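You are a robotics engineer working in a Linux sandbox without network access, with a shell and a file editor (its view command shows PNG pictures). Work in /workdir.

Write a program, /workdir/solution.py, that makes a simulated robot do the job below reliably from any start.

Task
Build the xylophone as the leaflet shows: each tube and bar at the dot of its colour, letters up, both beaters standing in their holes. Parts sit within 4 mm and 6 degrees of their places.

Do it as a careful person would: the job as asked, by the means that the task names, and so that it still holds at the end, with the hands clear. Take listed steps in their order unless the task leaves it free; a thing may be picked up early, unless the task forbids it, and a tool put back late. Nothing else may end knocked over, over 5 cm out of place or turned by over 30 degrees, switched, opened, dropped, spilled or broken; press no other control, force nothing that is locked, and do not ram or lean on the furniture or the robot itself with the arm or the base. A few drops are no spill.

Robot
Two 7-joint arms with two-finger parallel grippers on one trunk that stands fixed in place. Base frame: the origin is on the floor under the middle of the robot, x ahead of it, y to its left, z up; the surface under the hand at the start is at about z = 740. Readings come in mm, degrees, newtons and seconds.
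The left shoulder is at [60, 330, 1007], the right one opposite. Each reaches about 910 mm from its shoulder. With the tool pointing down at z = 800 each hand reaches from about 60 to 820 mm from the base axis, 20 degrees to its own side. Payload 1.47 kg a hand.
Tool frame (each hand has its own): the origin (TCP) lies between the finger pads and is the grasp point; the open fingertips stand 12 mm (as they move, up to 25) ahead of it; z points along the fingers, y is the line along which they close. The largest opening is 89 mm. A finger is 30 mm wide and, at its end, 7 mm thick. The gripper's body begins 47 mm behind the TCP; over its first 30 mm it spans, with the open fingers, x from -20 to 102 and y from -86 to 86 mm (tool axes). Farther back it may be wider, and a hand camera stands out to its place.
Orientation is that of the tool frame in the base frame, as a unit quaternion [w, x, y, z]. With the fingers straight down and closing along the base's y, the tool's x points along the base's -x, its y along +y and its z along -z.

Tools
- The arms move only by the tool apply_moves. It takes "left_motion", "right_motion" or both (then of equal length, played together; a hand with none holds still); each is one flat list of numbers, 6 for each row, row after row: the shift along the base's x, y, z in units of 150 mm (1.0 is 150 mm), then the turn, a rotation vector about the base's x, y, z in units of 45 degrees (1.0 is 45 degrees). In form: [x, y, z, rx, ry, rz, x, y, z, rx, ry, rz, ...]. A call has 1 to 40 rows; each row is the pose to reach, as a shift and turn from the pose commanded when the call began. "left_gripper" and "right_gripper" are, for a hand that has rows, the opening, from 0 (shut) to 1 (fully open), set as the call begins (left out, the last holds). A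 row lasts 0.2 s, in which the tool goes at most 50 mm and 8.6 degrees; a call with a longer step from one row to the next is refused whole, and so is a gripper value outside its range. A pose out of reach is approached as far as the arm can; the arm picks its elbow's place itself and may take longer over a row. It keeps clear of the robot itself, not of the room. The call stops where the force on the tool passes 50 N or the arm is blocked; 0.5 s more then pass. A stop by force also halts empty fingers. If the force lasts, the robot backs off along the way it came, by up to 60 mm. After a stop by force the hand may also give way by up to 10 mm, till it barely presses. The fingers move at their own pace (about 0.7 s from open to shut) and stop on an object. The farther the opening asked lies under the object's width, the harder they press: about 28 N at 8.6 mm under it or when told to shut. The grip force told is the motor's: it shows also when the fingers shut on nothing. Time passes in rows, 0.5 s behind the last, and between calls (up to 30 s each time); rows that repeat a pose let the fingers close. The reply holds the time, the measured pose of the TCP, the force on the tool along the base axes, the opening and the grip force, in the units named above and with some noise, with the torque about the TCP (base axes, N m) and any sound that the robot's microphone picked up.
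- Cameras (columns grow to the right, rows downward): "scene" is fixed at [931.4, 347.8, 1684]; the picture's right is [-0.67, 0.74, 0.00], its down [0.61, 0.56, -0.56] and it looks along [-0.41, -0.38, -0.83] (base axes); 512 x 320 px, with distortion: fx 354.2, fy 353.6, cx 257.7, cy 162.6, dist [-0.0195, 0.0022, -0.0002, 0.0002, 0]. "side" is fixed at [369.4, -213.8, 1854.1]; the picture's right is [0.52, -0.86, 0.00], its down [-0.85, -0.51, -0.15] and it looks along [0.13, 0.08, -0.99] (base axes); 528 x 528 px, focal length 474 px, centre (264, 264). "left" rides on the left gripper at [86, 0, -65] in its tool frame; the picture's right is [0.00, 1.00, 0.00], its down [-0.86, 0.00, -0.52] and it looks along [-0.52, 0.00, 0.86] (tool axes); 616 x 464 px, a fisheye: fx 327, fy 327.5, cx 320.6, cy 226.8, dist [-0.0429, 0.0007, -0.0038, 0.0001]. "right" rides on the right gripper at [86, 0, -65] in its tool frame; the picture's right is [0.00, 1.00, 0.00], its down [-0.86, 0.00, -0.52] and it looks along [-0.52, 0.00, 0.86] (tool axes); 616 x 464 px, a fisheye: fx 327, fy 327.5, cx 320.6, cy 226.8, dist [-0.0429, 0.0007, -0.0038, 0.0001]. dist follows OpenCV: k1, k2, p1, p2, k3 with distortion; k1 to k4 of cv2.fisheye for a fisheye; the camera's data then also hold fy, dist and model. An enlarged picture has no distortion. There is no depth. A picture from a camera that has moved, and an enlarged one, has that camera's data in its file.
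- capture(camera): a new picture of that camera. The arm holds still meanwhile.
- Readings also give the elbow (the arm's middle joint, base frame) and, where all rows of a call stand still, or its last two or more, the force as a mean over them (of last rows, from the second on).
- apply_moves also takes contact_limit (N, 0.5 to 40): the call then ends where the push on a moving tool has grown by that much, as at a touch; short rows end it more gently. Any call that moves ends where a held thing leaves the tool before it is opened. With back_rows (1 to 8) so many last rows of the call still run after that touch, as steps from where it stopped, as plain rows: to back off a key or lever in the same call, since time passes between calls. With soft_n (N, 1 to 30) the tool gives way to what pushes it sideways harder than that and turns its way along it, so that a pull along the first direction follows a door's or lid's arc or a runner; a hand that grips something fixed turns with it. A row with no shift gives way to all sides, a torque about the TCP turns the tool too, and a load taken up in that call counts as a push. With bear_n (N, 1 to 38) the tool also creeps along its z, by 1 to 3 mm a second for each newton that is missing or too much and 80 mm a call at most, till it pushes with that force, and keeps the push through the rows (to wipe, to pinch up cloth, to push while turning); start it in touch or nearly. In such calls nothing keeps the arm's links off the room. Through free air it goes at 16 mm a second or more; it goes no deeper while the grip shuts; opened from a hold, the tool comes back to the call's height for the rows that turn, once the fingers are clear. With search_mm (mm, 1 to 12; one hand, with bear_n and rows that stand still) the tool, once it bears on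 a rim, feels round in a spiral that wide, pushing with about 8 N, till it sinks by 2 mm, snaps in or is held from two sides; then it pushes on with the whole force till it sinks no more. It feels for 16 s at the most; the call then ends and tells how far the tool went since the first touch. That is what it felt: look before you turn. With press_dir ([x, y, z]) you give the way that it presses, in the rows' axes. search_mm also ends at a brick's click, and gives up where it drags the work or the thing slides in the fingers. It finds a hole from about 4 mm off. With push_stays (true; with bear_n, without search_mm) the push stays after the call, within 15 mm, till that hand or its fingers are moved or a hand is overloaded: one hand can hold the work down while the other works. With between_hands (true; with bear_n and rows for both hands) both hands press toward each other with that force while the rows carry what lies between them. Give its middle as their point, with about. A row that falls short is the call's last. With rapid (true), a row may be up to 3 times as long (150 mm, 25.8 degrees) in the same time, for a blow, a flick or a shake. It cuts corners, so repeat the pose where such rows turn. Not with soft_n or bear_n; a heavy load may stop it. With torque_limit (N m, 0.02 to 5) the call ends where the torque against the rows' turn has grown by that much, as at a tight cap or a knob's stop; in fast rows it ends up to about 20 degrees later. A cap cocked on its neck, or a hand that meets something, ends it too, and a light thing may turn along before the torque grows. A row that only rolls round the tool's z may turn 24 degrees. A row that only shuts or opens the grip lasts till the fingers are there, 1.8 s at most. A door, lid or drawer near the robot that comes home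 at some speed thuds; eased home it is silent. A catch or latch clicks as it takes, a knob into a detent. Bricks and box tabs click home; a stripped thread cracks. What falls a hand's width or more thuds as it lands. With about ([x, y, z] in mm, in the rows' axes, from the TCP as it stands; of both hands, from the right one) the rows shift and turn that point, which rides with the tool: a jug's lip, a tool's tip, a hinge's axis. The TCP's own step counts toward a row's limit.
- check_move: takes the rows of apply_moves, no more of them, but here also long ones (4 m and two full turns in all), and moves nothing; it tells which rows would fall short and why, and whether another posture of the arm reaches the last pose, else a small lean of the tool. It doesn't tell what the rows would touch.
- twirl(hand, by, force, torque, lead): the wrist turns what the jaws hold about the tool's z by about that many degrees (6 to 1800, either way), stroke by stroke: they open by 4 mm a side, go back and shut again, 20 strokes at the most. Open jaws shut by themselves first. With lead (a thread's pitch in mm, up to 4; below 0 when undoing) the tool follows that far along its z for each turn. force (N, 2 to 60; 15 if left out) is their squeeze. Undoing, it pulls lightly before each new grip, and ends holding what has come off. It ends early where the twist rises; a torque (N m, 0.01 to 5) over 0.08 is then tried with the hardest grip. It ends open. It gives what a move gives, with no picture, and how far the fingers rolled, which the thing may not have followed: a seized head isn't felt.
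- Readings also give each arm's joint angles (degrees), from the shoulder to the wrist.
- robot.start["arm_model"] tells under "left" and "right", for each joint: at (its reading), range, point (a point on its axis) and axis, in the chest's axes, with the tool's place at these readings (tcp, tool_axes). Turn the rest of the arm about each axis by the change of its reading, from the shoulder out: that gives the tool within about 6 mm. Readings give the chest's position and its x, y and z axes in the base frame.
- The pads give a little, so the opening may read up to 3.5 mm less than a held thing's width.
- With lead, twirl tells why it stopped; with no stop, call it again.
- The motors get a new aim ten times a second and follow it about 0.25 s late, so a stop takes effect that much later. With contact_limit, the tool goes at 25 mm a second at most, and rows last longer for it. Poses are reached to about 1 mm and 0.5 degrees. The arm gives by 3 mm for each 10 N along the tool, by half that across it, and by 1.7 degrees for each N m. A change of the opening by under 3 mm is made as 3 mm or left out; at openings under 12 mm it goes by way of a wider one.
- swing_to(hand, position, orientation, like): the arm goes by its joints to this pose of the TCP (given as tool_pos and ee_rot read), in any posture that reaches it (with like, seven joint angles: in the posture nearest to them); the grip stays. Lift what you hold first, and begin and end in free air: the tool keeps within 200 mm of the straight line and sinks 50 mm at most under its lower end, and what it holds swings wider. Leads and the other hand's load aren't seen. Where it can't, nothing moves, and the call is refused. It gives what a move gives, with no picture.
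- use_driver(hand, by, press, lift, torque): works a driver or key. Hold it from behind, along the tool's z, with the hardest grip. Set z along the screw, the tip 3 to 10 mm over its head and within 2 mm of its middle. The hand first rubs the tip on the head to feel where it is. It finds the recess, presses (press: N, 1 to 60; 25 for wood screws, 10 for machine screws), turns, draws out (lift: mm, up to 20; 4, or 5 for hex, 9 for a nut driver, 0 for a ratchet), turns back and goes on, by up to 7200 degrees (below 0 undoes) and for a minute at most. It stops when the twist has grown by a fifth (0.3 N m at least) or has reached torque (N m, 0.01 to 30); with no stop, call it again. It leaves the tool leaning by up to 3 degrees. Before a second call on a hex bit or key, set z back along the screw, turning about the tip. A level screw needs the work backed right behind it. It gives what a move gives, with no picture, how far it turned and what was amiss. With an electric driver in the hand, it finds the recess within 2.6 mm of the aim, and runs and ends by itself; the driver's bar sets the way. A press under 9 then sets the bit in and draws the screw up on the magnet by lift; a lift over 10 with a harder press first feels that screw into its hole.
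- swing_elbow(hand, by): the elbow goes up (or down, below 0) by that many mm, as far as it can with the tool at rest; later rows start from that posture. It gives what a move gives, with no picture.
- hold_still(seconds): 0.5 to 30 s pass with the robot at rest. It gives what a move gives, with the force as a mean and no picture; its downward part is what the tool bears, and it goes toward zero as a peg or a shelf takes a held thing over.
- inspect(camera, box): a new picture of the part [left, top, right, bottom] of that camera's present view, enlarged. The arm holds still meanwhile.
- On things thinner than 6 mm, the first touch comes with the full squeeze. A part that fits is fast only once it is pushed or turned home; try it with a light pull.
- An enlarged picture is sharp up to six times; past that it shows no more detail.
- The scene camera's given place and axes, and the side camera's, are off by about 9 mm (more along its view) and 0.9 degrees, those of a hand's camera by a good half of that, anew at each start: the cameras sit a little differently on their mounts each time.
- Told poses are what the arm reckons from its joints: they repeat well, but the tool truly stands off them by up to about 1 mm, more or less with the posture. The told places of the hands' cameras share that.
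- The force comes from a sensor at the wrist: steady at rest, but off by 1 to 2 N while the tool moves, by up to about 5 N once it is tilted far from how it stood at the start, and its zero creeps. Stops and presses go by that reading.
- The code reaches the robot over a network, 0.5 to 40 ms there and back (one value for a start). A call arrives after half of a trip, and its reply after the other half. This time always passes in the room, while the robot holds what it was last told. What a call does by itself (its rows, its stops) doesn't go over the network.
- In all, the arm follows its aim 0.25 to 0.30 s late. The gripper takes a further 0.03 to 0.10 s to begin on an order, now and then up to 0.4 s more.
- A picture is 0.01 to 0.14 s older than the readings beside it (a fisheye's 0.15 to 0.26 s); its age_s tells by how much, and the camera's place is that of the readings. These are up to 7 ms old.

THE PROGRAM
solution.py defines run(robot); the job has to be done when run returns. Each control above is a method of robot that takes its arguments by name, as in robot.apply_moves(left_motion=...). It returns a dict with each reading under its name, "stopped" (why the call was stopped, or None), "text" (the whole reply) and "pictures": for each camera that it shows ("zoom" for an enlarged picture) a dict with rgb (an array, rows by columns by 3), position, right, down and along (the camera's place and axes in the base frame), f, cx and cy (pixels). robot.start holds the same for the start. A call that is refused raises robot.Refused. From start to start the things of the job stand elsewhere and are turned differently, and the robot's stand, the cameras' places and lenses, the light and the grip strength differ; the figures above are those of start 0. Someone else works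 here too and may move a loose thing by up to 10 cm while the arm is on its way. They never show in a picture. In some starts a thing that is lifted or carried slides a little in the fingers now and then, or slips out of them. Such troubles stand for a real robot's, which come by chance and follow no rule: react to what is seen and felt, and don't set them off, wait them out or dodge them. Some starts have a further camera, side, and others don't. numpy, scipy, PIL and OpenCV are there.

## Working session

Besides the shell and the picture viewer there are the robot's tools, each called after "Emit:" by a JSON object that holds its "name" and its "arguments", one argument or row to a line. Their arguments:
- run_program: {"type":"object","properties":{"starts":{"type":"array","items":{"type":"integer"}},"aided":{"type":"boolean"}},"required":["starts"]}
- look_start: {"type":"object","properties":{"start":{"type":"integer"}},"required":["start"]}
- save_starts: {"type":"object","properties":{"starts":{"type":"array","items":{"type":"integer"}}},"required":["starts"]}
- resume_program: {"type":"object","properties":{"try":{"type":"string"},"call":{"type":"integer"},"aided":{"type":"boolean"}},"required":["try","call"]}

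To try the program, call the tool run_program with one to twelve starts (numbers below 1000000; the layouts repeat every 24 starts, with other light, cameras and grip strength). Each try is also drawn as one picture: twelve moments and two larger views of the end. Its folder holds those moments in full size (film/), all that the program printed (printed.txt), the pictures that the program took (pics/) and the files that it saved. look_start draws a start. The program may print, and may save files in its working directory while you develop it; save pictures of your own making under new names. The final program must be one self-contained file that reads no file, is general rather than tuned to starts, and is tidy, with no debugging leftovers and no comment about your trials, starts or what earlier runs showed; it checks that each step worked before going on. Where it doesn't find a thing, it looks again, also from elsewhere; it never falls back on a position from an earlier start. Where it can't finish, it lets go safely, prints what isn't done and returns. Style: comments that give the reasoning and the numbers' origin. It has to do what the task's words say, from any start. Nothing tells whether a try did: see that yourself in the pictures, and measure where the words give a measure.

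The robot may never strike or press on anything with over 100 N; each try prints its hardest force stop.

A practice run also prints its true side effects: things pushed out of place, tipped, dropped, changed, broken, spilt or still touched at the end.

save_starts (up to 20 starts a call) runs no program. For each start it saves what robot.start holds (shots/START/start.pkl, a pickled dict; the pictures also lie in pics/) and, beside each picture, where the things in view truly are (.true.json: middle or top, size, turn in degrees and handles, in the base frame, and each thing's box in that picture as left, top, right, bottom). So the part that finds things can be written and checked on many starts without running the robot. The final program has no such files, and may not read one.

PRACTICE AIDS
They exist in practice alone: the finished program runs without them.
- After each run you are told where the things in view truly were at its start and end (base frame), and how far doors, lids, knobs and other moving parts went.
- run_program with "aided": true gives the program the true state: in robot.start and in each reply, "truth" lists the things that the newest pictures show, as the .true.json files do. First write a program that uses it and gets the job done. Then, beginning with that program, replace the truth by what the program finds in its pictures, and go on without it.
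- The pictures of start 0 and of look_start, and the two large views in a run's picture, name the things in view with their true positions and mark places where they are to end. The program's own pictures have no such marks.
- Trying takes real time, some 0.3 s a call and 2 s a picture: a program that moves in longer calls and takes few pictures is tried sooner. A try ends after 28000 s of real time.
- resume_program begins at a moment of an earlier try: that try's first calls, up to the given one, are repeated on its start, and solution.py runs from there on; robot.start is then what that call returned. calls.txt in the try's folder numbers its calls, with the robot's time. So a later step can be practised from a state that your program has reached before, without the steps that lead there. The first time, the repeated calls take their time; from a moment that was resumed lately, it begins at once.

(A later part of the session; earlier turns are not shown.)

```bash
cd /workdir && cat src/e_arm.py src/f_plan.py
```

```text
# ---------------------------------------------------------------- the hand

CAMERA = np.array([86.0, 0.0, -65.0])       # in the tool's frame
SIGHT = np.array([-0.517, 0.0, 0.856])
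OPEN = 89.0


def fingertip(width):
    """How far the tips stand ahead of the TCP: they swing on 55 mm links, from 12 to 25 mm."""
    return np.sqrt(55.0 ** 2 - (width / 2 - 9) ** 2) - 30.0


def finger_solids(T, width):
    """Pad, backing plate, knuckle and outer link of both fingers, as seen from the side."""
    tip, inner = fingertip(width), width / 2
    solids = []
    for s in (1, -1):
        solids += [Solid(T, (-15, s * inner, tip - 38), (15, s * (inner + 7), tip)),
                   Solid(T, (-12, s * (inner + 7), tip - 40), (12, s * (inner + 13), tip - 7)),
                   Solid(T, (-18, s * (inner + 2), -47), (18, s * (inner + 20), tip - 38)),
                   Solid(T, (-14, s * (inner + 20), -75), (14, s * (inner + 43), tip - 50))]
    return solids


def body_solids(T):
    """The gripper's body, the camera on its bracket and the wrist."""
    return [Solid(T, (-22, -52, -77), (22, 52, -47)), Solid(T, (-40, -56, -160), (40, 56, -77)),
            Solid(T, (40, -25, -110), (104, 25, -47)), cylinder(T, 55, -300, -160)]


def tool_axes(azimuth, tilt, lean=0.0):
    """Fingers down, camera on the azimuth's side; the fingers then tilted toward that side
    (at 31 degrees the camera looks straight down) and leaned across it."""
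    return turn(Z, azimuth) @ turn(X, lean) @ turn(Y, -tilt) @ turn(X, 180)



@functools.lru_cache(None)
def hand_points(width):
    """Points all over the hand, in the tool's frame; closest on the fingers' ends."""
    fingers = finger_solids(np.eye(4), width)
    return np.vstack([*(solid.surface(step) for solid, step in zip(fingers, (4, 4, 9, 12) * 2)),
                      *(solid.surface(22) for solid in body_solids(np.eye(4)))])


def azimuth(T):
    return wrap(heading(T[:3, 1]) + 90)


def backed(T, distance):
    """The tool drawn upward along its pads, so that they don't brush what lies between them."""
    return pose(unit(Z - T[:3, 1] * T[2, 1]) * distance) @ T


class Setback(Exception):
    """A step didn't work out."""


class Arm:
    """One arm with its gripper and camera."""

    # From the arm model: the last joint lies 247 mm behind the TCP and 76 mm beside the wrist;
    # upper arm and forearm measure 298 and 351 mm, and their sum is the longest stretch.
    HAND, OFFSET, UPPER, FORE = 247.0, 76.0, 298.0, 351.0
    LONGEST = UPPER + FORE - 9

    def __init__(self, robot, readings, side):
        self.robot, self.readings, self.side = robot, readings, side
        chest = pose(readings["chest position"], np.transpose(readings["chest axes"]))
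        self.shoulder = apply(chest, readings["arm_model"][side]["point"][0])
        self.sign = np.sign(self.shoulder[1])
        self.home = pose((430, self.sign * 450, TABLE + 360)) @ tool_axes(0, 25)
        self.mount, self.white = np.zeros(6), None

    @property
    def tool(self):
        w, *xyz = self.readings[f"{self.side}_ee_rot"]
        return pose(self.readings[f"{self.side}_tool_pos"], Rotation.from_quat([*xyz, w]).as_matrix())

    @property
    def width(self):
        return self.readings[f"{self.side}_width"]

    def wrist(self, T):
        """Where the wrist is for that pose of the tool, counted from the shoulder."""
        axis = T[:3, 2]
        last = T[:3, 3] - self.HAND * axis - self.shoulder
        return last - self.OFFSET * unit(last - axis * (last @ axis))

    def twist(self, T):
        """About the last joint's angle, which ends at 175 degrees each way."""
        return wrap(azimuth(T) - heading(T[:3, 3] - self.HAND * T[:3, 2] - self.shoulder))

    def strain(self, T):
        """0 for a pose that the arm takes easily, more near its limits, infinite beyond them."""
        wrist, twist = self.wrist(T), abs(self.twist(T))
        stretch = norm(wrist)
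        if not 190 < stretch < self.LONGEST or twist > 150 or T[2, 2] > 0.1:
            return np.inf
        # With the elbow up, the hand must stay bent down or aside from the forearm's line (13
        # degrees off the elbow's axis). Beyond it the wrist flips, and the arm loses reach.
        out = wrist / stretch
        up = unit(Z - out * out[2])
        dip = np.radians(13) + np.arccos(
            (self.FORE ** 2 + stretch ** 2 - self.UPPER ** 2) / (2 * self.FORE * stretch))
        down, aside = np.degrees(np.arcsin(
            [-(out * np.sin(dip) + up * np.cos(dip)), np.cross(out, up)] @ T[:3, 2]))
        bend = np.hypot(down, aside) if down > 0 else abs(aside) + down / 2
        return (2 * ramp(stretch, 590, self.LONGEST) ** 2 + ramp(twist, 20, 150)
                + 8 * ramp(bend, 38, 5) ** 2)

    def within_reach(self, T):
        """T, drawn toward the shoulder as far as it takes."""
        for _ in range(60):
            if norm(self.wrist(T)) < self.LONGEST:
                break
            T = pose(5 * unit((self.shoulder - T[:3, 3]) * [1, 1, 0])) @ T
        return T

    def viewpoint(self, target, bearing, tilt, distance):
        """The tool's pose that aims the camera at the target; bearing 0 is from the shoulder."""
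        axes = tool_axes(heading(target - self.shoulder) + bearing, tilt)
        return self.within_reach(pose(target - apply(axes, CAMERA + SIGHT * distance)) @ axes)

    def between(self, A, B, step):
        """Rows of poses from A to B. The tool's axis takes the shortest way, and the roll about
        it the way that stays within the last joint's range."""
        shift = B[:3, 3] - A[:3, 3]
        swing = unit(np.cross(A[:3, 2], B[:3, 2])) * angle(A[:3, 2], B[:3, 2])
        expected = self.twist(A) - self.twist(B)
        roll = expected + wrap(heading((inv(turn(swing, 1) @ A) @ B)[:2, 0]) - expected)
        n = int(max(norm(shift) / step, np.hypot(norm(swing), roll) / min(7.5, step / 2))) + 1
        return [nudge(A, np.r_[shift, swing] * t) @ turn(Z, roll * t) for t in np.arange(1, n + 1) / n]

    def call(self, name, **arguments):
        reply = getattr(self.robot, name)(**arguments)
        self.readings.update(reply)
        return reply["stopped"]

    def play(self, start, path, **options):
        rows = [gap(start, T) / [150, 150, 150, 45, 45, 45] for T in path]
        return self.call("apply_moves", **{f"{self.side}_motion": np.ravel(rows).tolist()}, **options)

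    def move(self, *waypoints, step=40.0, **options):
        """Goes straight from pose to pose. Returns why it was stopped, or None."""
        path = [self.tool]
        for goal in waypoints:
            path += self.between(path[-1], goal, step)
        path.append(path[-1])       # the arm and its pictures lag by a row
        for i in range(0, len(path) - 1, 20):       # 20 rows stay below half a turn
            stopped = self.play(path[i], path[i + 1:i + 21], **options)
            if stopped:
                return stopped
        return None

    def set_fingers(self, width):
        """Three rows leave the fingers time for a late start."""
        self.play(self.tool, [self.tool] * 3, **{f"{self.side}_gripper": min(1.0, width / OPEN)})

    def swing(self, T):
        """Goes by the joints into the posture with the elbow up and the wrist bent down."""
        x, y, z, w = Rotation.from_matrix(T[:3, :3]).as_quat().tolist()
        like = [-self.sign * heading(self.wrist(T)), 0, 0, 100, 0, 90, self.sign * self.twist(T)]
        return self.call("swing_to", hand=self.side, position=T[:3, 3].tolist(),
                         orientation=[w, x, y, z], like=[float(joint) for joint in like])

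    def look(self):
        picture = self.robot.capture(camera=self.side)["pictures"][self.side]
        if self.white is None:
            self.white = white_of(picture["rgb"])
        own = finger_solids(self.tool, self.width) + body_solids(self.tool)[:1]
        return View(picture, self.mount, self.white, own)


# ---------------------------------------------------------------- choosing a grip

HOVER = 60.0        # above the grip: the fingers are clear and the camera is close
SLACKEN = 6.0       # the fingers open by this much to let go; bars lie only 14 mm apart

# cost; the tool's pose and the fingers' opening on the way in
Pick = namedtuple("Pick", "cost tool opening")
# cost; the part's pose when it is down, and how far above that it is let go
Put = namedtuple("Put", "cost goal drop")
Plan = namedtuple("Plan", "cost arm grip pick direct")


def room(poses, width, solids):
    """The least distance of the hand from the solids at these poses of the tool."""
    near = [solid for solid in solids if solid.distance(poses[0][:3, 3]) < 200]
    return clearance(np.vstack([apply(T, hand_points(round(width))) for T in poses]), near)


def cheapest(options, examine, bound):
    """Examines (least possible cost, option) pairs in turn till none can beat the best."""
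    best = None
    for least, option in sorted(options, key=lambda pair: pair[0]):
        if least >= bound:
            break
        result = examine(least, option)
        if result and result.cost < bound:
            best, bound = result, result.cost
    return best


def best_pick(arm, part, grip, solids, bound=np.inf):
    def examine(cost, T):
        for opening in (grip.span + 16, grip.span + 8):
            free = min(room([T, backed(T, 18), backed(T, 40)], opening, solids),
                       room([T], grip.span, solids) + 1)
            if free > 1.5:
                return Pick(cost + 2 * ramp(free, 6, 1.5) + ramp(opening - grip.span, 16, 8), T, opening)
        return None

    poses = [part.T @ turn(Z, spin) @ inv(grip.T) for spin in part.spins]
    return cheapest([(max(arm.strain(T), arm.strain(raised(T, part.lift))) + turning(arm.tool, T), T)
                     for T in poses], examine, bound)


def best_put(arm, start, part, grip, goals, solids, bound=np.inf):
    """Goals are (cost, the part's pose, how high above that it may be let go)."""
    def examine(cost, option):
        goal, highest = option
        for drop in np.arange(0, highest + 0.1, 2):
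            T = raised(goal, drop) @ inv(grip.T)
            if (room([T], grip.span + SLACKEN, solids) > 1.5
                    and room([backed(T, 12), backed(T, 30)], grip.span + SLACKEN, solids) > 1.5):
                return Put(cost + drop / 5, goal, drop)
        return None

    options = []
    for (cost, goal, highest), spin in itertools.product(goals, part.spins):
        goal = goal @ turn(Z, spin)
        T = goal @ inv(grip.T)
        strain = max(arm.strain(T), arm.strain(raised(T, part.travel + 10)))
        options.append((cost + strain + turning(start, T), (goal, highest)))
    return cheapest(options, examine, bound)


def turning(A, B):
    """A small cost for turning the hand, so that a choice once made is kept."""
    return norm(gap(A, B)[3:]) / 150
```

```bash
cd /workdir && cat src/g_scene.py src/h_job.py
```

```text
# ---------------------------------------------------------------- where things are

SURE = 0.8      # true fits get marks above this, look-alikes up to about 0.7
LIKELY = 0.62   # worth a closer look
MIDDLE = np.array([610.0, 0.0, DECK])       # of the part of the table that the hands can serve


class Scene:
    """Keeps track of the frame and the parts, and takes the hands round them."""

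    def __init__(self, robot):
        readings = dict(robot.start)
        self.left, self.right = Arm(robot, readings, "left"), Arm(robot, readings, "right")
        self.frame = Frame()
        self.tubes, self.bars = [Tube(i) for i in range(6)], [Bar(i) for i in range(6)]
        self.beaters = [Beater(0), Beater(1)]
        self.parts = [*self.tubes, *self.bars, *self.beaters]
        self.block = []         # the wooden block in which the beaters come
        self.busy = None        # the arm that is away from home

    def solids(self, without=None):
        solids = [] if self.frame.T is None else self.frame.solids(self.frame.T)
        for part in self.parts:
            if part is not without and part.T is not None:
                solids += part.solids(part.T)
        return solids + self.block

    def obstacles(self, part):
        """Also the table, or the boards (5 mm thick) unless the part lies lower than those."""
        raised_up = part.T is None or apply(part.T, part.middle)[2] > TABLE + 12
        top = TABLE + 5 * raised_up
        return [*self.solids(part), Solid(np.eye(4), (0, -900, 0), (1200, 900, top))]

    def travel(self, arm, goal):
        """Takes an empty hand to the goal: on a long way up, across by the joints, and down."""
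        if self.busy not in (None, arm):
            self.park()
        self.busy = arm
        start = arm.tool
        if norm(gap(start, goal)) < 70:
            return self.carry(goal)
        # A swing may sink by 50 mm. Nothing stands higher than the beaters, wherever they are.
        top = max([TABLE + 180, *(p.T[2, 3] for p in self.beaters if p.T is not None)]) + 75
        up, over = (arm.within_reach(raised(T, max(0, top - apply(T, hand_points(OPEN))[:, 2].min())))
                    for T in (start, goal))
        stopped = norm(gap(start, up)) > 5 and arm.move(up)
        try:
            stopped = stopped or arm.swing(over)
        except arm.robot.Refused:
            stopped = arm.move(over)
        stopped = stopped or arm.move(goal)
        if stopped:
            raise Setback(f"the {arm.side} arm was stopped ({stopped})")

    def carry(self, goal, load=()):
        """Up, straight across and down, no higher than it takes to pass over everything."""
        arm = self.busy
        points = np.vstack([hand_points(round(arm.width))[::4], *(s.surface(8) for s in load)])
        start, solids = arm.tool, self.solids()

        def free(poses):
            return clearance(np.vstack([apply(T, points) for T in poses]), solids)

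        need = min(20, 0.7 * free([start]), 0.7 * free([goal]))
        level = max(start[2, 3], goal[2, 3])
        if norm(gap(start, goal)) > 70:     # clear of the boards and other low things
            level = max(level, *(TABLE + 60 + T[2, 3] - apply(T, points)[:, 2].min() for T in (start, goal)))
        for level in np.arange(level, max(level + 1, TABLE + 480), 20):
            route = [start, *(arm.within_reach(raised(T, level - T[2, 3])) for T in (start, goal)), goal]
            if all(free(arm.between(A, B, 16)) > need for A, B in zip(route, route[1:])):
                break
        stopped = arm.move(*(B for A, B in zip(route, route[1:]) if norm(gap(A, B)) > 0.01))
        if stopped:
            raise Setback(f"the {arm.side} arm was stopped ({stopped})")

    def park(self):
        if self.busy:
            self.travel(self.busy, self.busy.home)
            self.busy = None

    def look_from(self, arm, T):
        self.travel(arm, T)
        return arm.look()

    # ------------------------------------------------------------ the frame

    def spot_frame(self, view, screens=()):
        """The frame's fit, wherever it stands in the picture; None if it isn't there."""
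        layers = self.frame.template([bar.slot for bar in self.bars if bar.seated])
        fits = []
        for _, x, y, yaw in scan(view, layers, MIDDLE, 280, np.arange(0, 360, 4), 4, 6):
            for half in (0, 180):
                fits.append(self.fit_frame(view, pose((x, y, DECK)) @ turn(Z, yaw + half), screens))
        best = max(fits, key=lambda fit: fit.support * ramp(fit.count, 0, 300))
        return best if best.support > 0.77 else None

    def fit_frame(self, view, guess, screens=()):
        slack = [10, 10, 10, 1.5, 1.5, 4]       # enough for a camera not yet calibrated
        return Fit(view, self.frame, Fit(view, self.frame, guess, slack, 8, screens).T, slack, 3, screens)

    def find_frame(self, arm):
        for x, y, height in ((590, 120, 380), (540, 20, 320), (680, 40, 340), (600, 250, 340)):
            eye = np.array([x, y * arm.sign, DECK])
            fit = self.spot_frame(self.look_from(arm, arm.viewpoint(eye, 0, 31, height)))
            if fit:
                return self.set_frame(fit.T)
        raise Setback("the frame wasn't found")

    def set_frame(self, T):
        self.frame.T = T
        for part in self.parts:
            if part.seated:
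                part.T = T @ part.place

    def calibrate_camera(self, arm):
        """The frame is seen from all round; what is left over is the camera's mount error."""
        for _ in range(3):
            if self.frame.T is None:
                self.find_frame(arm)
            fits = []
            for bearing, tilt, distance in ((70, 31, 240), (-40, 52, 250), (-70, 31, 240), (0, 15, 260)):
                T = arm.viewpoint(self.frame.T[:3, 3], bearing * arm.sign, tilt, distance)
                view = self.look_from(arm, T)
                fit = self.fit_frame(view, self.frame.T)
                if fit.support < 0.77:
                    fit = self.spot_frame(view)
                if fit:
                    fits.append(fit)
                    self.frame.T = fit.T
            if len(fits) >= 3:
                mount, T, misfit = calibrate(fits)
                if misfit < 1.0:
                    arm.mount = mount
                    return self.set_frame(T)
            self.frame.T = None
        raise Setback(f"the {arm.side} camera couldn't be calibrated")

    def follow_frame(self, view, screens=()):
        """Measures the frame anew. Returns False if it isn't where it was."""
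        screens = [*screens, *(s for p in self.parts if p.T is not None for s in p.solids(p.T))]
        fit = Fit(view, self.frame, self.frame.T, [2, 2, 1, 0.2, 0.2, 1], 3, screens)
        if fit.support > 0.6:
            self.set_frame(fit.T)
        return fit.support > 0.6

    # ------------------------------------------------------------ the parts

    def spot(self, view, part, centre, radius, rests):
        """The part's best sighting in the picture, as (mark, pose)."""
        screens = self.solids(part)
        twins = [p for p in self.parts if p is not part and p.stuff == part.stuff and p.T is not None]
        best = (0.0, None)
        for rest in rests:
            for mark, T in part.sightings(view, rest, centre, radius, screens):
                middle = apply(T, part.middle)
                taken = any(norm(middle - apply(p.T, p.middle)) < 12 for p in twins)
                doubted = any(norm(middle - spot) < 15 for spot in part.mistaken)
                if mark > best[0] and not (taken or doubted or screens[0].distance(middle) < 0):
                    best = (mark, T)
            if best[0] > SURE + 0.05:
                break
        return best

    def survey(self, arm, parts, spots):
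        """Looks straight down on the spots and keeps the best sighting of each part."""
        marks = dict.fromkeys(parts, LIKELY)
        for x, y in spots:
            view = self.look_from(arm, arm.viewpoint(np.array([x, y, TABLE]), 0, 31, 370))
            for part in parts:
                if marks[part] < SURE + 0.1:
                    mark, T = self.spot(view, part, view.eye, 290, part.rests(TABLE + 3)[:part.usual])
                    if mark > marks[part]:
                        marks[part], part.T = mark, T

    def note_block(self):
        """It is 160 by 50 by 45 mm, with the beaters 80 mm apart along its middle."""
        if all(beater.T is not None for beater in self.beaters):
            a, b = (apply(beater.T, beater.leads[0]) for beater in self.beaters)
            if abs(norm(b - a) - 80) < 15:
                T = pose((*(a + b)[:2] / 2, TABLE)) @ turn(Z, heading(b - a))
                self.block = [Solid(T, (-82, -27, 0), (82, 27, 45))]

    def search(self, part):
        """Looks for the part all over the table, beginning where it was last."""
        spots = grid([480, 690], [-380, -190, 0, 190, 380], [TABLE])
        spots = sorted(spots, key=lambda spot: norm(spot[:2] - part.last_seen[:2]))
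        for spot in [np.array([*part.last_seen[:2], TABLE]), *spots]:
            arm = self.busy or self.left
            if spot[1] * arm.sign < -100:
                arm = self.left if spot[1] > 0 else self.right
            view = self.look_from(arm, arm.viewpoint(spot, 0, 31, 330))
            mark, T = self.spot(view, part, view.eye, 230, part.rests(TABLE + 3))
            if mark > LIKELY:
                part.T = T
                return
        raise Setback("it wasn't found")

    def look_closely(self, view, wanted):
        """Measures the wanted part and its neighbours. Returns whether it was seen."""
        centre = wanted.T[:3, 3]
        for part in self.parts:
            if part.seated or part.T is None or norm(part.T[:3, 3] - centre) > 170:
                continue
            screens = self.solids(part)
            if part is not wanted and part.in_sight(view, part.T, screens) < 0.7:
                continue
            mark, T = part.judge(view, part.T, screens, 5)
            if mark < SURE:
                again = self.spot(view, part, part.T[:3, 3], 130, part.rests(TABLE + 3)[:part.usual])
                mark, T = max((mark, T), again, key=lambda sighting: sighting[0])
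            if mark > (LIKELY if part is wanted else SURE):
                part.T = T
            elif part is wanted:
                part.mistaken.append(apply(part.T, part.middle))
                part.last_seen, part.T = centre, None
        return wanted.T is not None


# ---------------------------------------------------------------- the job

class Job(Scene):
    """Takes the parts to their places one by one."""

    def __init__(self, robot):
        super().__init__(robot)
        self.grip = None        # how the busy hand holds the part in work

    def places(self, part):
        """Goals for best_put: its place, where it may be let go once it is well in."""
        return [(cost, self.frame.T @ part.place @ lean, min(14, part.travel - 8))
                for cost, lean in part.leeway]

    def plan(self, part):
        solids = self.obstacles(part)
        best, bound = None, np.inf
        near = self.left if part.T[1, 3] > -60 else self.right
        for arm, extra in ((near, 0), (self.left if near is self.right else self.right, 6)):
            for grip in sorted(part.grips(), key=lambda grip: grip.cost):
                cost = extra + grip.cost
                if cost >= bound:
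                    break
                pick = best_pick(arm, part, grip, solids, bound - cost)
                put = pick and best_put(arm, pick.tool, part, grip, self.places(part), solids,
                                        bound - cost - pick.cost)
                if put:
                    bound = cost + pick.cost + put.cost
                    best = Plan(bound, arm, grip, pick, True)
        if best is None:
            raise Setback("no grip on it is free and in reach")
        return best

    def approach(self, part):
        """Brings a hand over the part. It may have been moved, so the last look comes last."""
        seen_from = None
        for _ in range(8):
            if part.T is None:
                self.search(part)
            plan = self.plan(part)
            hover = plan.arm.within_reach(backed(plan.pick.tool, HOVER))
            if seen_from is not None and plan.arm is self.busy and norm(gap(seen_from, hover)) < 18:
                return plan
            view = self.look_from(plan.arm, hover)
            seen_from = hover if self.look_closely(view, part) else None
        raise Setback("it couldn't be seen clearly")

    def pick(self, part):
        plan = self.approach(part)
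        arm, T = plan.arm, plan.pick.tool
        arm.set_fingers(plan.pick.opening)
        stopped = arm.move(backed(T, 32)) or arm.move(T, step=5, contact_limit=6)
        if stopped and norm(gap(arm.tool, T)[:3]) > 4:
            raise Setback("the fingers met something on the way down")
        arm.set_fingers(0)
        if abs(arm.width - plan.grip.span) > 6:
            raise Setback(f"the fingers shut to {arm.width:.0f} mm")
        held = inv(arm.tool) @ part.T
        held = plan.grip.T @ pose(apply(inv(plan.grip.T), held[:3, 3] * [1, 0, 1] + plan.grip.T[:3, 3] * Y))
        self.grip = Grip(held, plan.grip.span, 0)
        part.last_seen, part.T = part.T[:3, 3], None
        if arm.move(raised(arm.tool, part.lift), step=15):
            raise Setback("it didn't come up")

    def measure_grip(self, view, part):
        """Where the part is in the fingers now. It can only slide and turn between the pads."""
        tool = self.busy.tool

        def fit(guess):
            return Fit(view, part, tool @ guess, part.play, 3, axes=tool[:3, :3])

        best = fit(self.grip.T)
        if best.support < SURE:
            slides = grid(np.arange(-12, 13, 6), [0], [-5, 0, 5, 10], [0], np.arange(-30, 31, 7.5), [0])
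            other = max((fit(nudge(self.grip.T, d)) for d in slides), key=lambda fit: fit.support)
            if other.support > best.support + 0.08:
                best = other
        if best.support < 0.55:
            raise Setback("it isn't seen in the fingers")
        self.grip = self.grip._replace(T=inv(tool) @ best.T)

    def line_up(self, part):
        """Holds the part just over its place, measuring both in the same pictures."""
        arm = self.busy
        heights = [40, 9]
        for _ in range(8):
            put = best_put(arm, arm.tool, part, self.grip, self.places(part), self.obstacles(part))
            if put is None:
                raise Setback("it can't be put in as it is held")
            if not heights:
                return put
            hover = raised(put.goal, part.travel + heights[0])
            self.carry(arm.within_reach(hover @ inv(self.grip.T)), part.solids(self.grip.T))
            view = arm.look()
            self.measure_grip(view, part)
            if not self.follow_frame(view, part.solids(arm.tool @ self.grip.T)):
                raise Setback("the frame has moved")
            heights.pop(0)
        raise Setback("it can't be lined up")

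    def steer(self, part, goal, step, **options):
        return self.busy.move(goal @ inv(self.grip.T), step=step, **options)

    def astray(self, part, goal):
        """How far its leading points are beside those of the goal."""
        miss = apply(self.busy.tool @ self.grip.T, part.leads) - apply(goal, part.leads)
        return norm(miss[:, :2], axis=1).max()

    def insert(self, part, put):
        entry = raised(put.goal, part.travel)
        for dx, dy in ((0, 0), (1, 0), (-1, 0), (0, 1), (0, -1), (1.5, 1.5), (-1.5, 1.5), (-1.5, -1.5), (1.5, -1.5)):
            aim = pose((dx, dy, 0)) @ entry
            for height in (6, 4, 3, 2.5):
                self.steer(part, raised(aim, height), 10)
                if height < 6 and self.astray(part, aim) < 0.3:
                    break
            if not self.steer(part, raised(aim, -5), 1.2, contact_limit=3):
                break
        else:
            raise Setback("it doesn't go in")
        stopped = self.steer(part, raised(put.goal, put.drop), 4, contact_limit=6)
        height = (self.busy.tool @ self.grip.T)[2, 3] - put.goal[2, 3]
        if stopped and height > put.drop + 6:
            raise Setback("it sticks on the way in")

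    def let_go(self, part):
        arm = self.busy
        part.T = arm.tool @ self.grip.T
        arm.set_fingers(self.grip.span + SLACKEN)
        self.grip = None
        arm.move(backed(arm.tool, 28), step=10)
        arm.move(arm.within_reach(backed(arm.tool, 30)))

    def check(self, view, part):
        """Whether the part is seen to sit in its place, well within the 4 mm and 6 degrees."""
        self.follow_frame(view)
        place = self.frame.T @ part.place
        fit = Fit(view, part, place, [3, 3, 4, 3, 3, 3], 4, self.solids(part))
        miss = gap(place, fit.T)
        part.seated = fit.support > 0.6 and norm(miss[:3]) < 3.5 and norm(miss[3:]) < 4
        part.T = place if part.seated else fit.T
        return part.seated

    def install(self, part):
        for _ in range(2):
            try:
                self.pick(part)
                self.insert(part, self.line_up(part))
                self.let_go(part)
                if self.check(self.busy.look(), part):
                    return
            except Setback as setback:
                print(f"{part.name}: {str(setback)[:90]}")
                self.grip = None
                self.busy.set_fingers(part.width + 16)
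                self.busy.move(backed(self.busy.tool, 30))

    def build(self):
        for arm in (self.left, self.right):
            arm.swing(arm.home)
        self.calibrate_camera(self.right)
        self.survey(self.right, self.bars, ((540, -300), (720, -300)))
        self.calibrate_camera(self.left)
        self.survey(self.left, self.tubes + self.beaters, ((500, 170), (500, 360), (690, 280)))
        self.note_block()
        for part in self.parts:
            self.install(part)
        self.park()


def run(robot):
    try:
        Job(robot).build()
    except Setback as setback:
        print(setback)
```

```bash
cd /workdir && cat build.py dev_tail.py lg.sh dbg.py ed.py t5.py; ls runs shots
```

```text
import glob,sys
s=''.join(open(f).read() for f in sorted(glob.glob('/workdir/src/[a-y]_*.py')))
if 'final' not in sys.argv: s+=open('/workdir/dev_tail.py').read()
for a in sys.argv[1:]:
    if a.endswith('.py'): s+='\n'+open(a).read()
compile(s,'solution.py','exec'); open('/workdir/solution.py','w').write(s); print(len(s.split('\n')),'lines')


# ======================================================== development tracing
import pickle, time as _time, traceback, builtins
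_L=[]; _V=[]; _F=[]; _J=[None]
def _n(*a):
    _L.append(' '.join(str(x) for x in a))
def _r(v,k=1): return np.round(np.asarray(v,float),k).tolist()
def _wrap(cls,name,after=None,before=None):
    f=getattr(cls,name)
    def g(self,*a,**k):
        if before: before(self,*a,**k)
        r=f(self,*a,**k)
        if after: after(self,r,*a,**k)
        return r
    setattr(cls,name,g)
_calls=[0]
def _call(s,r,name,**k):
    _calls[0]+=1; R=s.readings
    _n(f"  #{_calls[0]} {s.side[0]} {name[:5]} n{len(k.get(s.side+'_motion',[]))//6}",{a:(round(b,2) if isinstance(b,float) else b) for a,b in k.items() if 'motion' not in a and a not in('position','orientation','like','hand')} or '',R[s.side+'_tool_pos'],'F',R[s.side+'_wrist_force'],'w',s.width,'q',[int(x) for x in R[s.side+'_joint angles']],'t',R['time_s'],r or '')
    if 'short' in R['text'] or 'thud' in R['text']: _n('   TEXT',[l for l in R['text'].split('\n') if 'short' in l or 'thud' in l])
_wrap(Arm,'call',_call)
class _Tap:
    def __init__(s,robot): s._r=robot; s.start=robot.start; s.Refused=robot.Refused; s.truth=None
    def __getattr__(s,k): return getattr(s._r,k)
    def capture(s,**k):
        r=s._r.capture(**k); _calls[0]+=1; s.truth=r.get('truth'); s.pic={a:b for a,b in r['pictures'][k['camera']].items() if a!='rgb'}; return r
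def _look(s,v):
    v.id=len(_V); _V.append(dict(side=s.side,pic=s.robot.pic,mount=s.mount,white=s.white,tool=s.tool,width=s.width,truth=s.robot.truth,call=_calls[0],frame=_J[0].frame.T,parts=[(p.T,p.seated) for p in _J[0].parts],grip=getattr(_J[0],'grip',None) and tuple(_J[0].grip)))
    _n(f"  #{_calls[0]} VIEW {v.id}")
_wrap(Arm,'look',_look)
def _fit(s,r,view,shape,guess,*a,**k):
    if s.count: _F.append((view.id,getattr(shape,'name','frame'),s.T,s.support,s.count)); _J.append(s); del _J[1:-1]
_wrap(Fit,'__init__',_fit)
def _tr(part,T):
    t=_V[-1]['truth']
    if not t or T is None: return ''
    name=part.name.replace('tube','resonator') if 'beater' not in part.name else 'xylophone beater'
    c=apply(T,part.middle if 'beater' not in part.name else (0,0,-80.5)); q=[x for x in t if x['name']==name]
    if not q: return 'truth?'
    q=min(q,key=lambda x:norm(c-x['centre'])); return f"err{_r(c-q['centre'])} tilt{angle(T[:3,2],Z):.1f}/{q['tilt']}"
_wrap(Scene,'calibrate_camera',lambda s,r,arm:_n('CAL',arm.side,_r(arm.mount,2),'frame',_r(s.frame.T[:3,3]),round(heading(s.frame.T[:3,0]),1)))
_wrap(Scene,'spot',lambda s,r,v,part,*a,**k:_n(' spot',part.name,round(r[0],2),r[1] is not None and _r(r[1][:3,3]),_tr(part,r[1])))
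_wrap(Scene,'look_closely',lambda s,r,v,part:_n(' close',part.name,r,r and _r(part.T[:3,3]),_tr(part,part.T),[round(f[3],2) for f in _F if f[0]==v.id and f[1]==part.name][:4]))
_old=[None]
_wrap(Scene,'follow_frame',lambda s,r,*a:_n(' frame',r,round(_F[-1][3],2),_F[-1][4],_r(gap(_old[0],s.frame.T),2)),lambda s,*a:_old.__setitem__(0,s.frame.T))
def _gd(G):
    H=inv(G); return f"tilt{angle(H[:3,2],-Z):.0f} lean{np.degrees(np.arcsin(H[2,1])):.0f}"
_wrap(Job,'plan',lambda s,r,part:_n(' plan',round(r.cost,1),r.arm.side,_gd(r.grip.T),'az',round(azimuth(r.pick.tool)),'open',round(r.pick.opening),'direct',r.direct))
_wrap(Job,'measure_grip',lambda s,r,v,part:_n(' grip',[round(f[3],2) for f in _F if f[0]==v.id and f[1]==part.name][:1],round(max(f[3] for f in _F if f[0]==v.id and f[1]==part.name),2),_r(gap(_old[0],s.grip.T)),_tr(part,s.busy.tool@s.grip.T)),lambda s,*a:_old.__setitem__(0,s.grip.T))
_wrap(Job,'astray',lambda s,r,*a:_n(' astray',round(r,2)))
_wrap(Job,'line_up',lambda s,r,*a:_n(' put',r and (round(r.cost,1),'drop',r.drop)))
_wrap(Job,'check',lambda s,r,v,part:_n(' CHECK',part.name,r,round(_F[-1][3],2),_r(gap(s.frame.T@part.place,_F[-1][2])),_tr(part,_F[-1][2])))
_wrap(Job,'install',None,lambda s,part:_n('INSTALL',part.name,'cpu',round(_time.process_time())))
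_wrap(Job,'__init__',lambda s,r,*a:_J.__setitem__(0,s))
_wrap(Setback,'__init__',lambda s,r,*a:_n('SETBACK',*a))
_run=run
def run(robot):
    try: DEV(_Tap(robot)) if 'DEV' in globals() else _run(_Tap(robot))
    except Exception: _n(traceback.format_exc()); print(traceback.format_exc()[-700:])
    open('log.txt','w').write('\n'.join(_L)+'\n'); pickle.dump((_V,_F),open('log.pkl','wb'))
#!/bin/bash
# lg.sh run [pattern] : condensed log
for d in /workdir/runs/$1; do echo "== $d"; grep -v "^  #" $d/log.txt | grep -v "^ spot\|astray\|^ frame True" | sed 's/np.float64//g' | cut -c1-${2:-150}; done
from lib import *
import sys,os
PARTS=[*[Tube(i) for i in range(6)],*[Bar(i) for i in range(6)],Beater(0),Beater(1)]; BY={p.name:p for p in PARTS}; BY['frame']=Frame()
class Run:
    def __init__(s,name):
        s.dir=sorted(glob.glob(f'/workdir/runs/{name}*'))[-1]; s.V,s.F=pickle.load(open(s.dir+'/log.pkl','rb'))
        s.files=sorted(f for f in glob.glob(s.dir+'/pics/*.png') if not os.path.basename(f).startswith('000'))
        s.files=s.files[len(s.files)-len(s.V):]
    def view(s,i):
        d=s.V[i]; pic=dict(d['pic'],rgb=cv2.imread(s.files[i])[...,::-1].copy())
        v=View(pic,d['mount'],d['white'],finger_solids(d['tool'],d['width'])+body_solids(d['tool'])[:1]); v.d=d; return v
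    def screens(s,i,name):
        d=s.V[i]; out=[] if name=='frame' or d['frame'] is None else Frame().solids(d['frame'])
        for p,(T,_) in zip(PARTS,d['parts']):
            if T is not None and p.name!=name: out+=p.solids(T)
        return out
    def best(s,i,name):
        f=[f for f in s.F if f[0]==i and f[1]==name]; return max(f,key=lambda f:f[3]*min(1,f[4]/60)) if f else None
def crop(v,fit,size=400,pad=1.25):
    uv=v.project(apply(fit.T,fit.points)); c=(uv.max(0)+uv.min(0))/2; r=max(20,(uv.max(0)-uv.min(0)).max()/2*pad); k=size/(2*r)
    M=np.array([[k,0,size/2-k*c[0]],[0,k,size/2-k*c[1]]]); im=cv2.warpAffine((np.clip(v.rgb,0,1)*255).astype(np.uint8),M,(size,size),flags=cv2.INTER_CUBIC)
    for P,col in fitpts(fit):
        for u in v.project(P): cv2.circle(im,tuple(np.round((u@M[:,:2].T+M[:,2])*8).astype(int)),9,col,-1,cv2.LINE_AA,3)
    return im
def label(im,t): cv2.putText(im,t,(4,14),0,.45,(255,255,0),1,cv2.LINE_AA); return im
if __name__=='__main__':
    ims=[]; r=None
    for a in sys.argv[1:]:
        if ':' not in a: r=Run(a); continue
        i,name=a.split(':'); i=int(i); v=r.view(i); name=name.replace('_',' ')
        if not name: ims.append(label(draw(v,[]),a)); continue
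        b=r.best(i,name)
        if b is None: print("no fit",a); continue
        f=Fit(v,BY[name],b[2],[.01]*6,1,r.screens(i,name)); ims.append(label(crop(v,f),f'{a} {f.support:.2f}'))
    sheet(ims,4 if max(i.shape[1] for i in ims)<500 else 3,'a')
def sub(p,a,b):
    p='/workdir/'+p; s=open(p).read(); assert a in s,(p,a); open(p,'w').write(s.replace(a,b))
def between(p,a,b,new):
    p='/workdir/'+p; s=open(p).read(); i=s.index(a); j=s.index(b,i) if b else len(s); open(p,'w').write(s[:i]+new+s[j:])
from lib import *
import sys
import kin
def truthposes(s):
    t=truth(s); f=t['xylophone frame']; F=pose((*f['centre'][:2],DECK))@turn(Z,f['yaw']); parts=[]
    for i,c in enumerate(COLOURS):
        p=Tube(i); q=t.get(c+' resonator'); p.T=pose((*q['centre'][:2],q['foot_top_z'][1])) if q else None; parts.append(p)
    for i,c in enumerate(COLOURS):
        p=Bar(i); q=t.get(c+' bar'); 
        if q:
            R=turn(Z,q['yaw'])
            if q['tilt']>10: R=turn(Y,q['tilt'])@R
            p.T=pose(q['centre'])@R@pose(Z*7)
        parts.append(p)
    for i,q in enumerate([v for k,v in t.items() if 'beater' in k][:2]):
        p=Beater(i); p.T=pose((*q['centre'][:2],918)); parts.append(p)
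    return F,parts
PREF=np.array([0,0,0,100,0,80,0.])
if __name__=='__main__':
  for s in map(int,sys.argv[1:]):
    st=load(s); arms={h:Arm(None,st,h) for h in('left','right')}; F,parts=truthposes(s); out=[]; t0=time.time()
    for h,a in arms.items():
        st[h+'_tool_pos']=a.home[:3,3]; st[h+'_ee_rot']=kin.R2q(a.home[:3,:3])
    for p in parts:
        if p.T is None: out.append('?'); continue
        arm=arms['right' if isinstance(p,Bar) else 'left']; K=kin.Kin(st['arm_model'][arm.side],np.array(st['chest position']))
        solids=[Solid(np.eye(4),(300,-600,0),(1000,900,746)),*Frame().solids(F)]+[x for q in parts if q is not p and q.T is not None for x in q.solids(q.T)]
        best=None;bound=np.inf
        for g in sorted(p.grips(),key=lambda g:g.cost):
            if g.cost>=bound: break
            pk=best_pick(arm,p,g,solids,bound-g.cost)
            if not pk: continue
            pt=best_put(arm,pk.tool,p,g,[(0,F@p.place,14)],solids,bound-g.cost-pk.cost)
            if pt: best=(g,pk,pt); bound=g.cost+pk.cost+pt.cost
        if best:
            g,pk,pt=best; Tp=pt.goal@inv(g.T); q,e=K.ik(np.array([pk.tool[:3,3],Tp[:3,3]]),np.array([pk.tool[:3,:3],Tp[:3,:3]]),PREF,PREF)
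            zz=inv(g.T)[:3,2]; lean=np.degrees(np.arcsin(inv(g.T)[2,1]))
            out.append(f"{bound:.1f}:t{angle(zz,-Z):.0f}"+(f"l{lean:.0f}" if abs(lean)>1 else '')+f"d{pt.drop:.0f}"+('!' if e.max()>1 else ''))
        else: out.append('NONE')
        p.T=F@p.place
    print(s,' '.join(out),round(time.time()-t0,1))
runs:
003_start0
004_start0
005_start0
006_start0
007_start1
007_start10
007_start13
007_start14
007_start20
007_start3
008_start0
009_start0
010_start1
010_start12
010_start4
010_start8
011_start8

shots:
0
1
10
11
12
13
14
15
16
17
18
19
2
20
21
22
23
3
4
5
6
7
8
9
```

```bash
cd /workdir && cat lib.py tools.py; ls runs/009_start0 runs/010_start1 | head -40; ./lg.sh 009_start0 130 | head -120
```

```text
import glob as _g
for _f in sorted(_g.glob('/workdir/src/[a-y]_*.py')): exec(compile(open(_f).read(),_f,'exec'))
from tools import *
import time
def toolpose(st,h):
    q=st[h+'_ee_rot']; return pose(st[h+'_tool_pos'],Rotation.from_quat([*q[1:],q[0]]).as_matrix())
def mkview(l,mount,white):
    T=toolpose(l['st'],l['cam']); return View(l['pic'],mount,white,finger_solids(T,l['st'][l['cam']+'_width'])+body_solids(T)[:1])
def draw(view,items,scale=1,crop=None):
    im=cv2.resize((np.clip(view.rgb,0,1)*255).astype(np.uint8),None,fx=scale,fy=scale,interpolation=cv2.INTER_CUBIC)
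    for P,c in items:
        for u in view.project(P): cv2.circle(im,tuple(np.round(((u+.5)*scale-.5)*8).astype(int)),6,c,-1,cv2.LINE_AA,3)
    return im
def fitpts(f):
    if not f.count: return []
    P=apply(f.T,f.points); ok=(abs(f.misfit(f.T))<1.2)&(f.clear>.3)
    return [(P[ok],(0,255,255)),(P[~ok],(255,0,255))]
import pickle, json, numpy as np, cv2, glob
def load(s): return pickle.load(open(f'/workdir/shots/{s}/start.pkl','rb'))
def truth(s):
    out={}
    for f in sorted(glob.glob(f'/workdir/shots/{s}/pics/*.true.json')):
        for t in json.load(open(f))['things']:
            k=t['name']
            if 'beater' in k: k=k+str(tuple(t['centre'][:2]))
            out[k]=t
    return out
def sheet(ims,cols,name,size=None):
    if size: ims=[cv2.resize(i,(int(i.shape[1]*size/i.shape[0]),size),interpolation=cv2.INTER_AREA) for i in ims]
    H=max(i.shape[0] for i in ims);W=max(i.shape[1] for i in ims); rows=-(-len(ims)//cols)
    M=np.zeros((H*rows,W*cols,3),np.uint8)
    for k,i in enumerate(ims):
        if i.ndim==2: i=np.dstack([i]*3)
        M[k//cols*H:k//cols*H+i.shape[0],k%cols*W:k%cols*W+i.shape[1]]=i
    cv2.imwrite('/workdir/v/'+name+'.png',M[...,::-1])
def pics(run,pat='*'):
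    out=[]
    for f in sorted(glob.glob(f'/workdir/runs/{run}*/pics/{pat}.png')):
        d=json.load(open(f[:-3]+'json')); d={k:(np.array(v) if isinstance(v,list) else v) for k,v in d.items()}
        d['rgb']=cv2.imread(f)[...,::-1].copy(); d['file']=f; out.append(d)
    return out
runs/009_start0:
calls.txt
film
film.png
log.pkl
log.txt
pics
printed.txt
solution.py

runs/010_start1:
calls.txt
film
film.png
log.pkl
log.txt
pics
printed.txt
solution.py
== /workdir/runs/009_start0
CAL right [7.64, -0.56, -1.48, -0.01, 0.17, 0.59] frame [597.4, -97.6, 837.9] 171.9
CAL left [0.9, 4.56, 8.42, -0.42, 0.63, 0.45] frame [598.6, -97.2, 837.0] 172.0
INSTALL red tube cpu 13
 plan 2.9 left tilt31 lean0 az -60 open 49 direct True
 close red tube True [634.6, 275.0, 829.4] err[-0.7, 0.4, -1.6] tilt0.7/0 [0.25, 0.27, 0.92, 0.92]
 plan 2.5 left tilt31 lean0 az -60 open 49 direct True
 grip [0.9] 0.9 [0.3, 0.3, -1.5, 0.7, 0.7, 0.4] err[-0.5, 0.2, -0.4] tilt1.5/1
 grip [0.9] 0.9 [0.1, -0.2, 0.1, 0.2, 0.1, 0.1] err[-0.2, 0.9, -0.1] tilt0.2/0
 put ((2.1), 'drop', (6.0))
 CHECK red tube True 1.0 [0.2, -0.6, 0.1, -0.4, -0.7, 0.0] err[-0.4, 0.4, -1.0] tilt0.9/0
INSTALL orange tube cpu 14
 plan 2.4 left tilt31 lean0 az -90 open 49 direct True
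 close orange tube True [512.6, 97.6, 815.8] err[-0.4, 0.8, -0.7] tilt0.4/0 [0.26, 0.27, 0.89, 0.89]
 plan 2.0 left tilt31 lean0 az -90 open 49 direct True
   TEXT ['heard: thud']
SETBACK the left arm was stopped (stopped in row 6 (left hand): the held thing left the tool; the commanded pose is now the measur
SETBACK no grip on it is free and in reach
SETBACK no grip on it is free and in reach
SETBACK gave up
```

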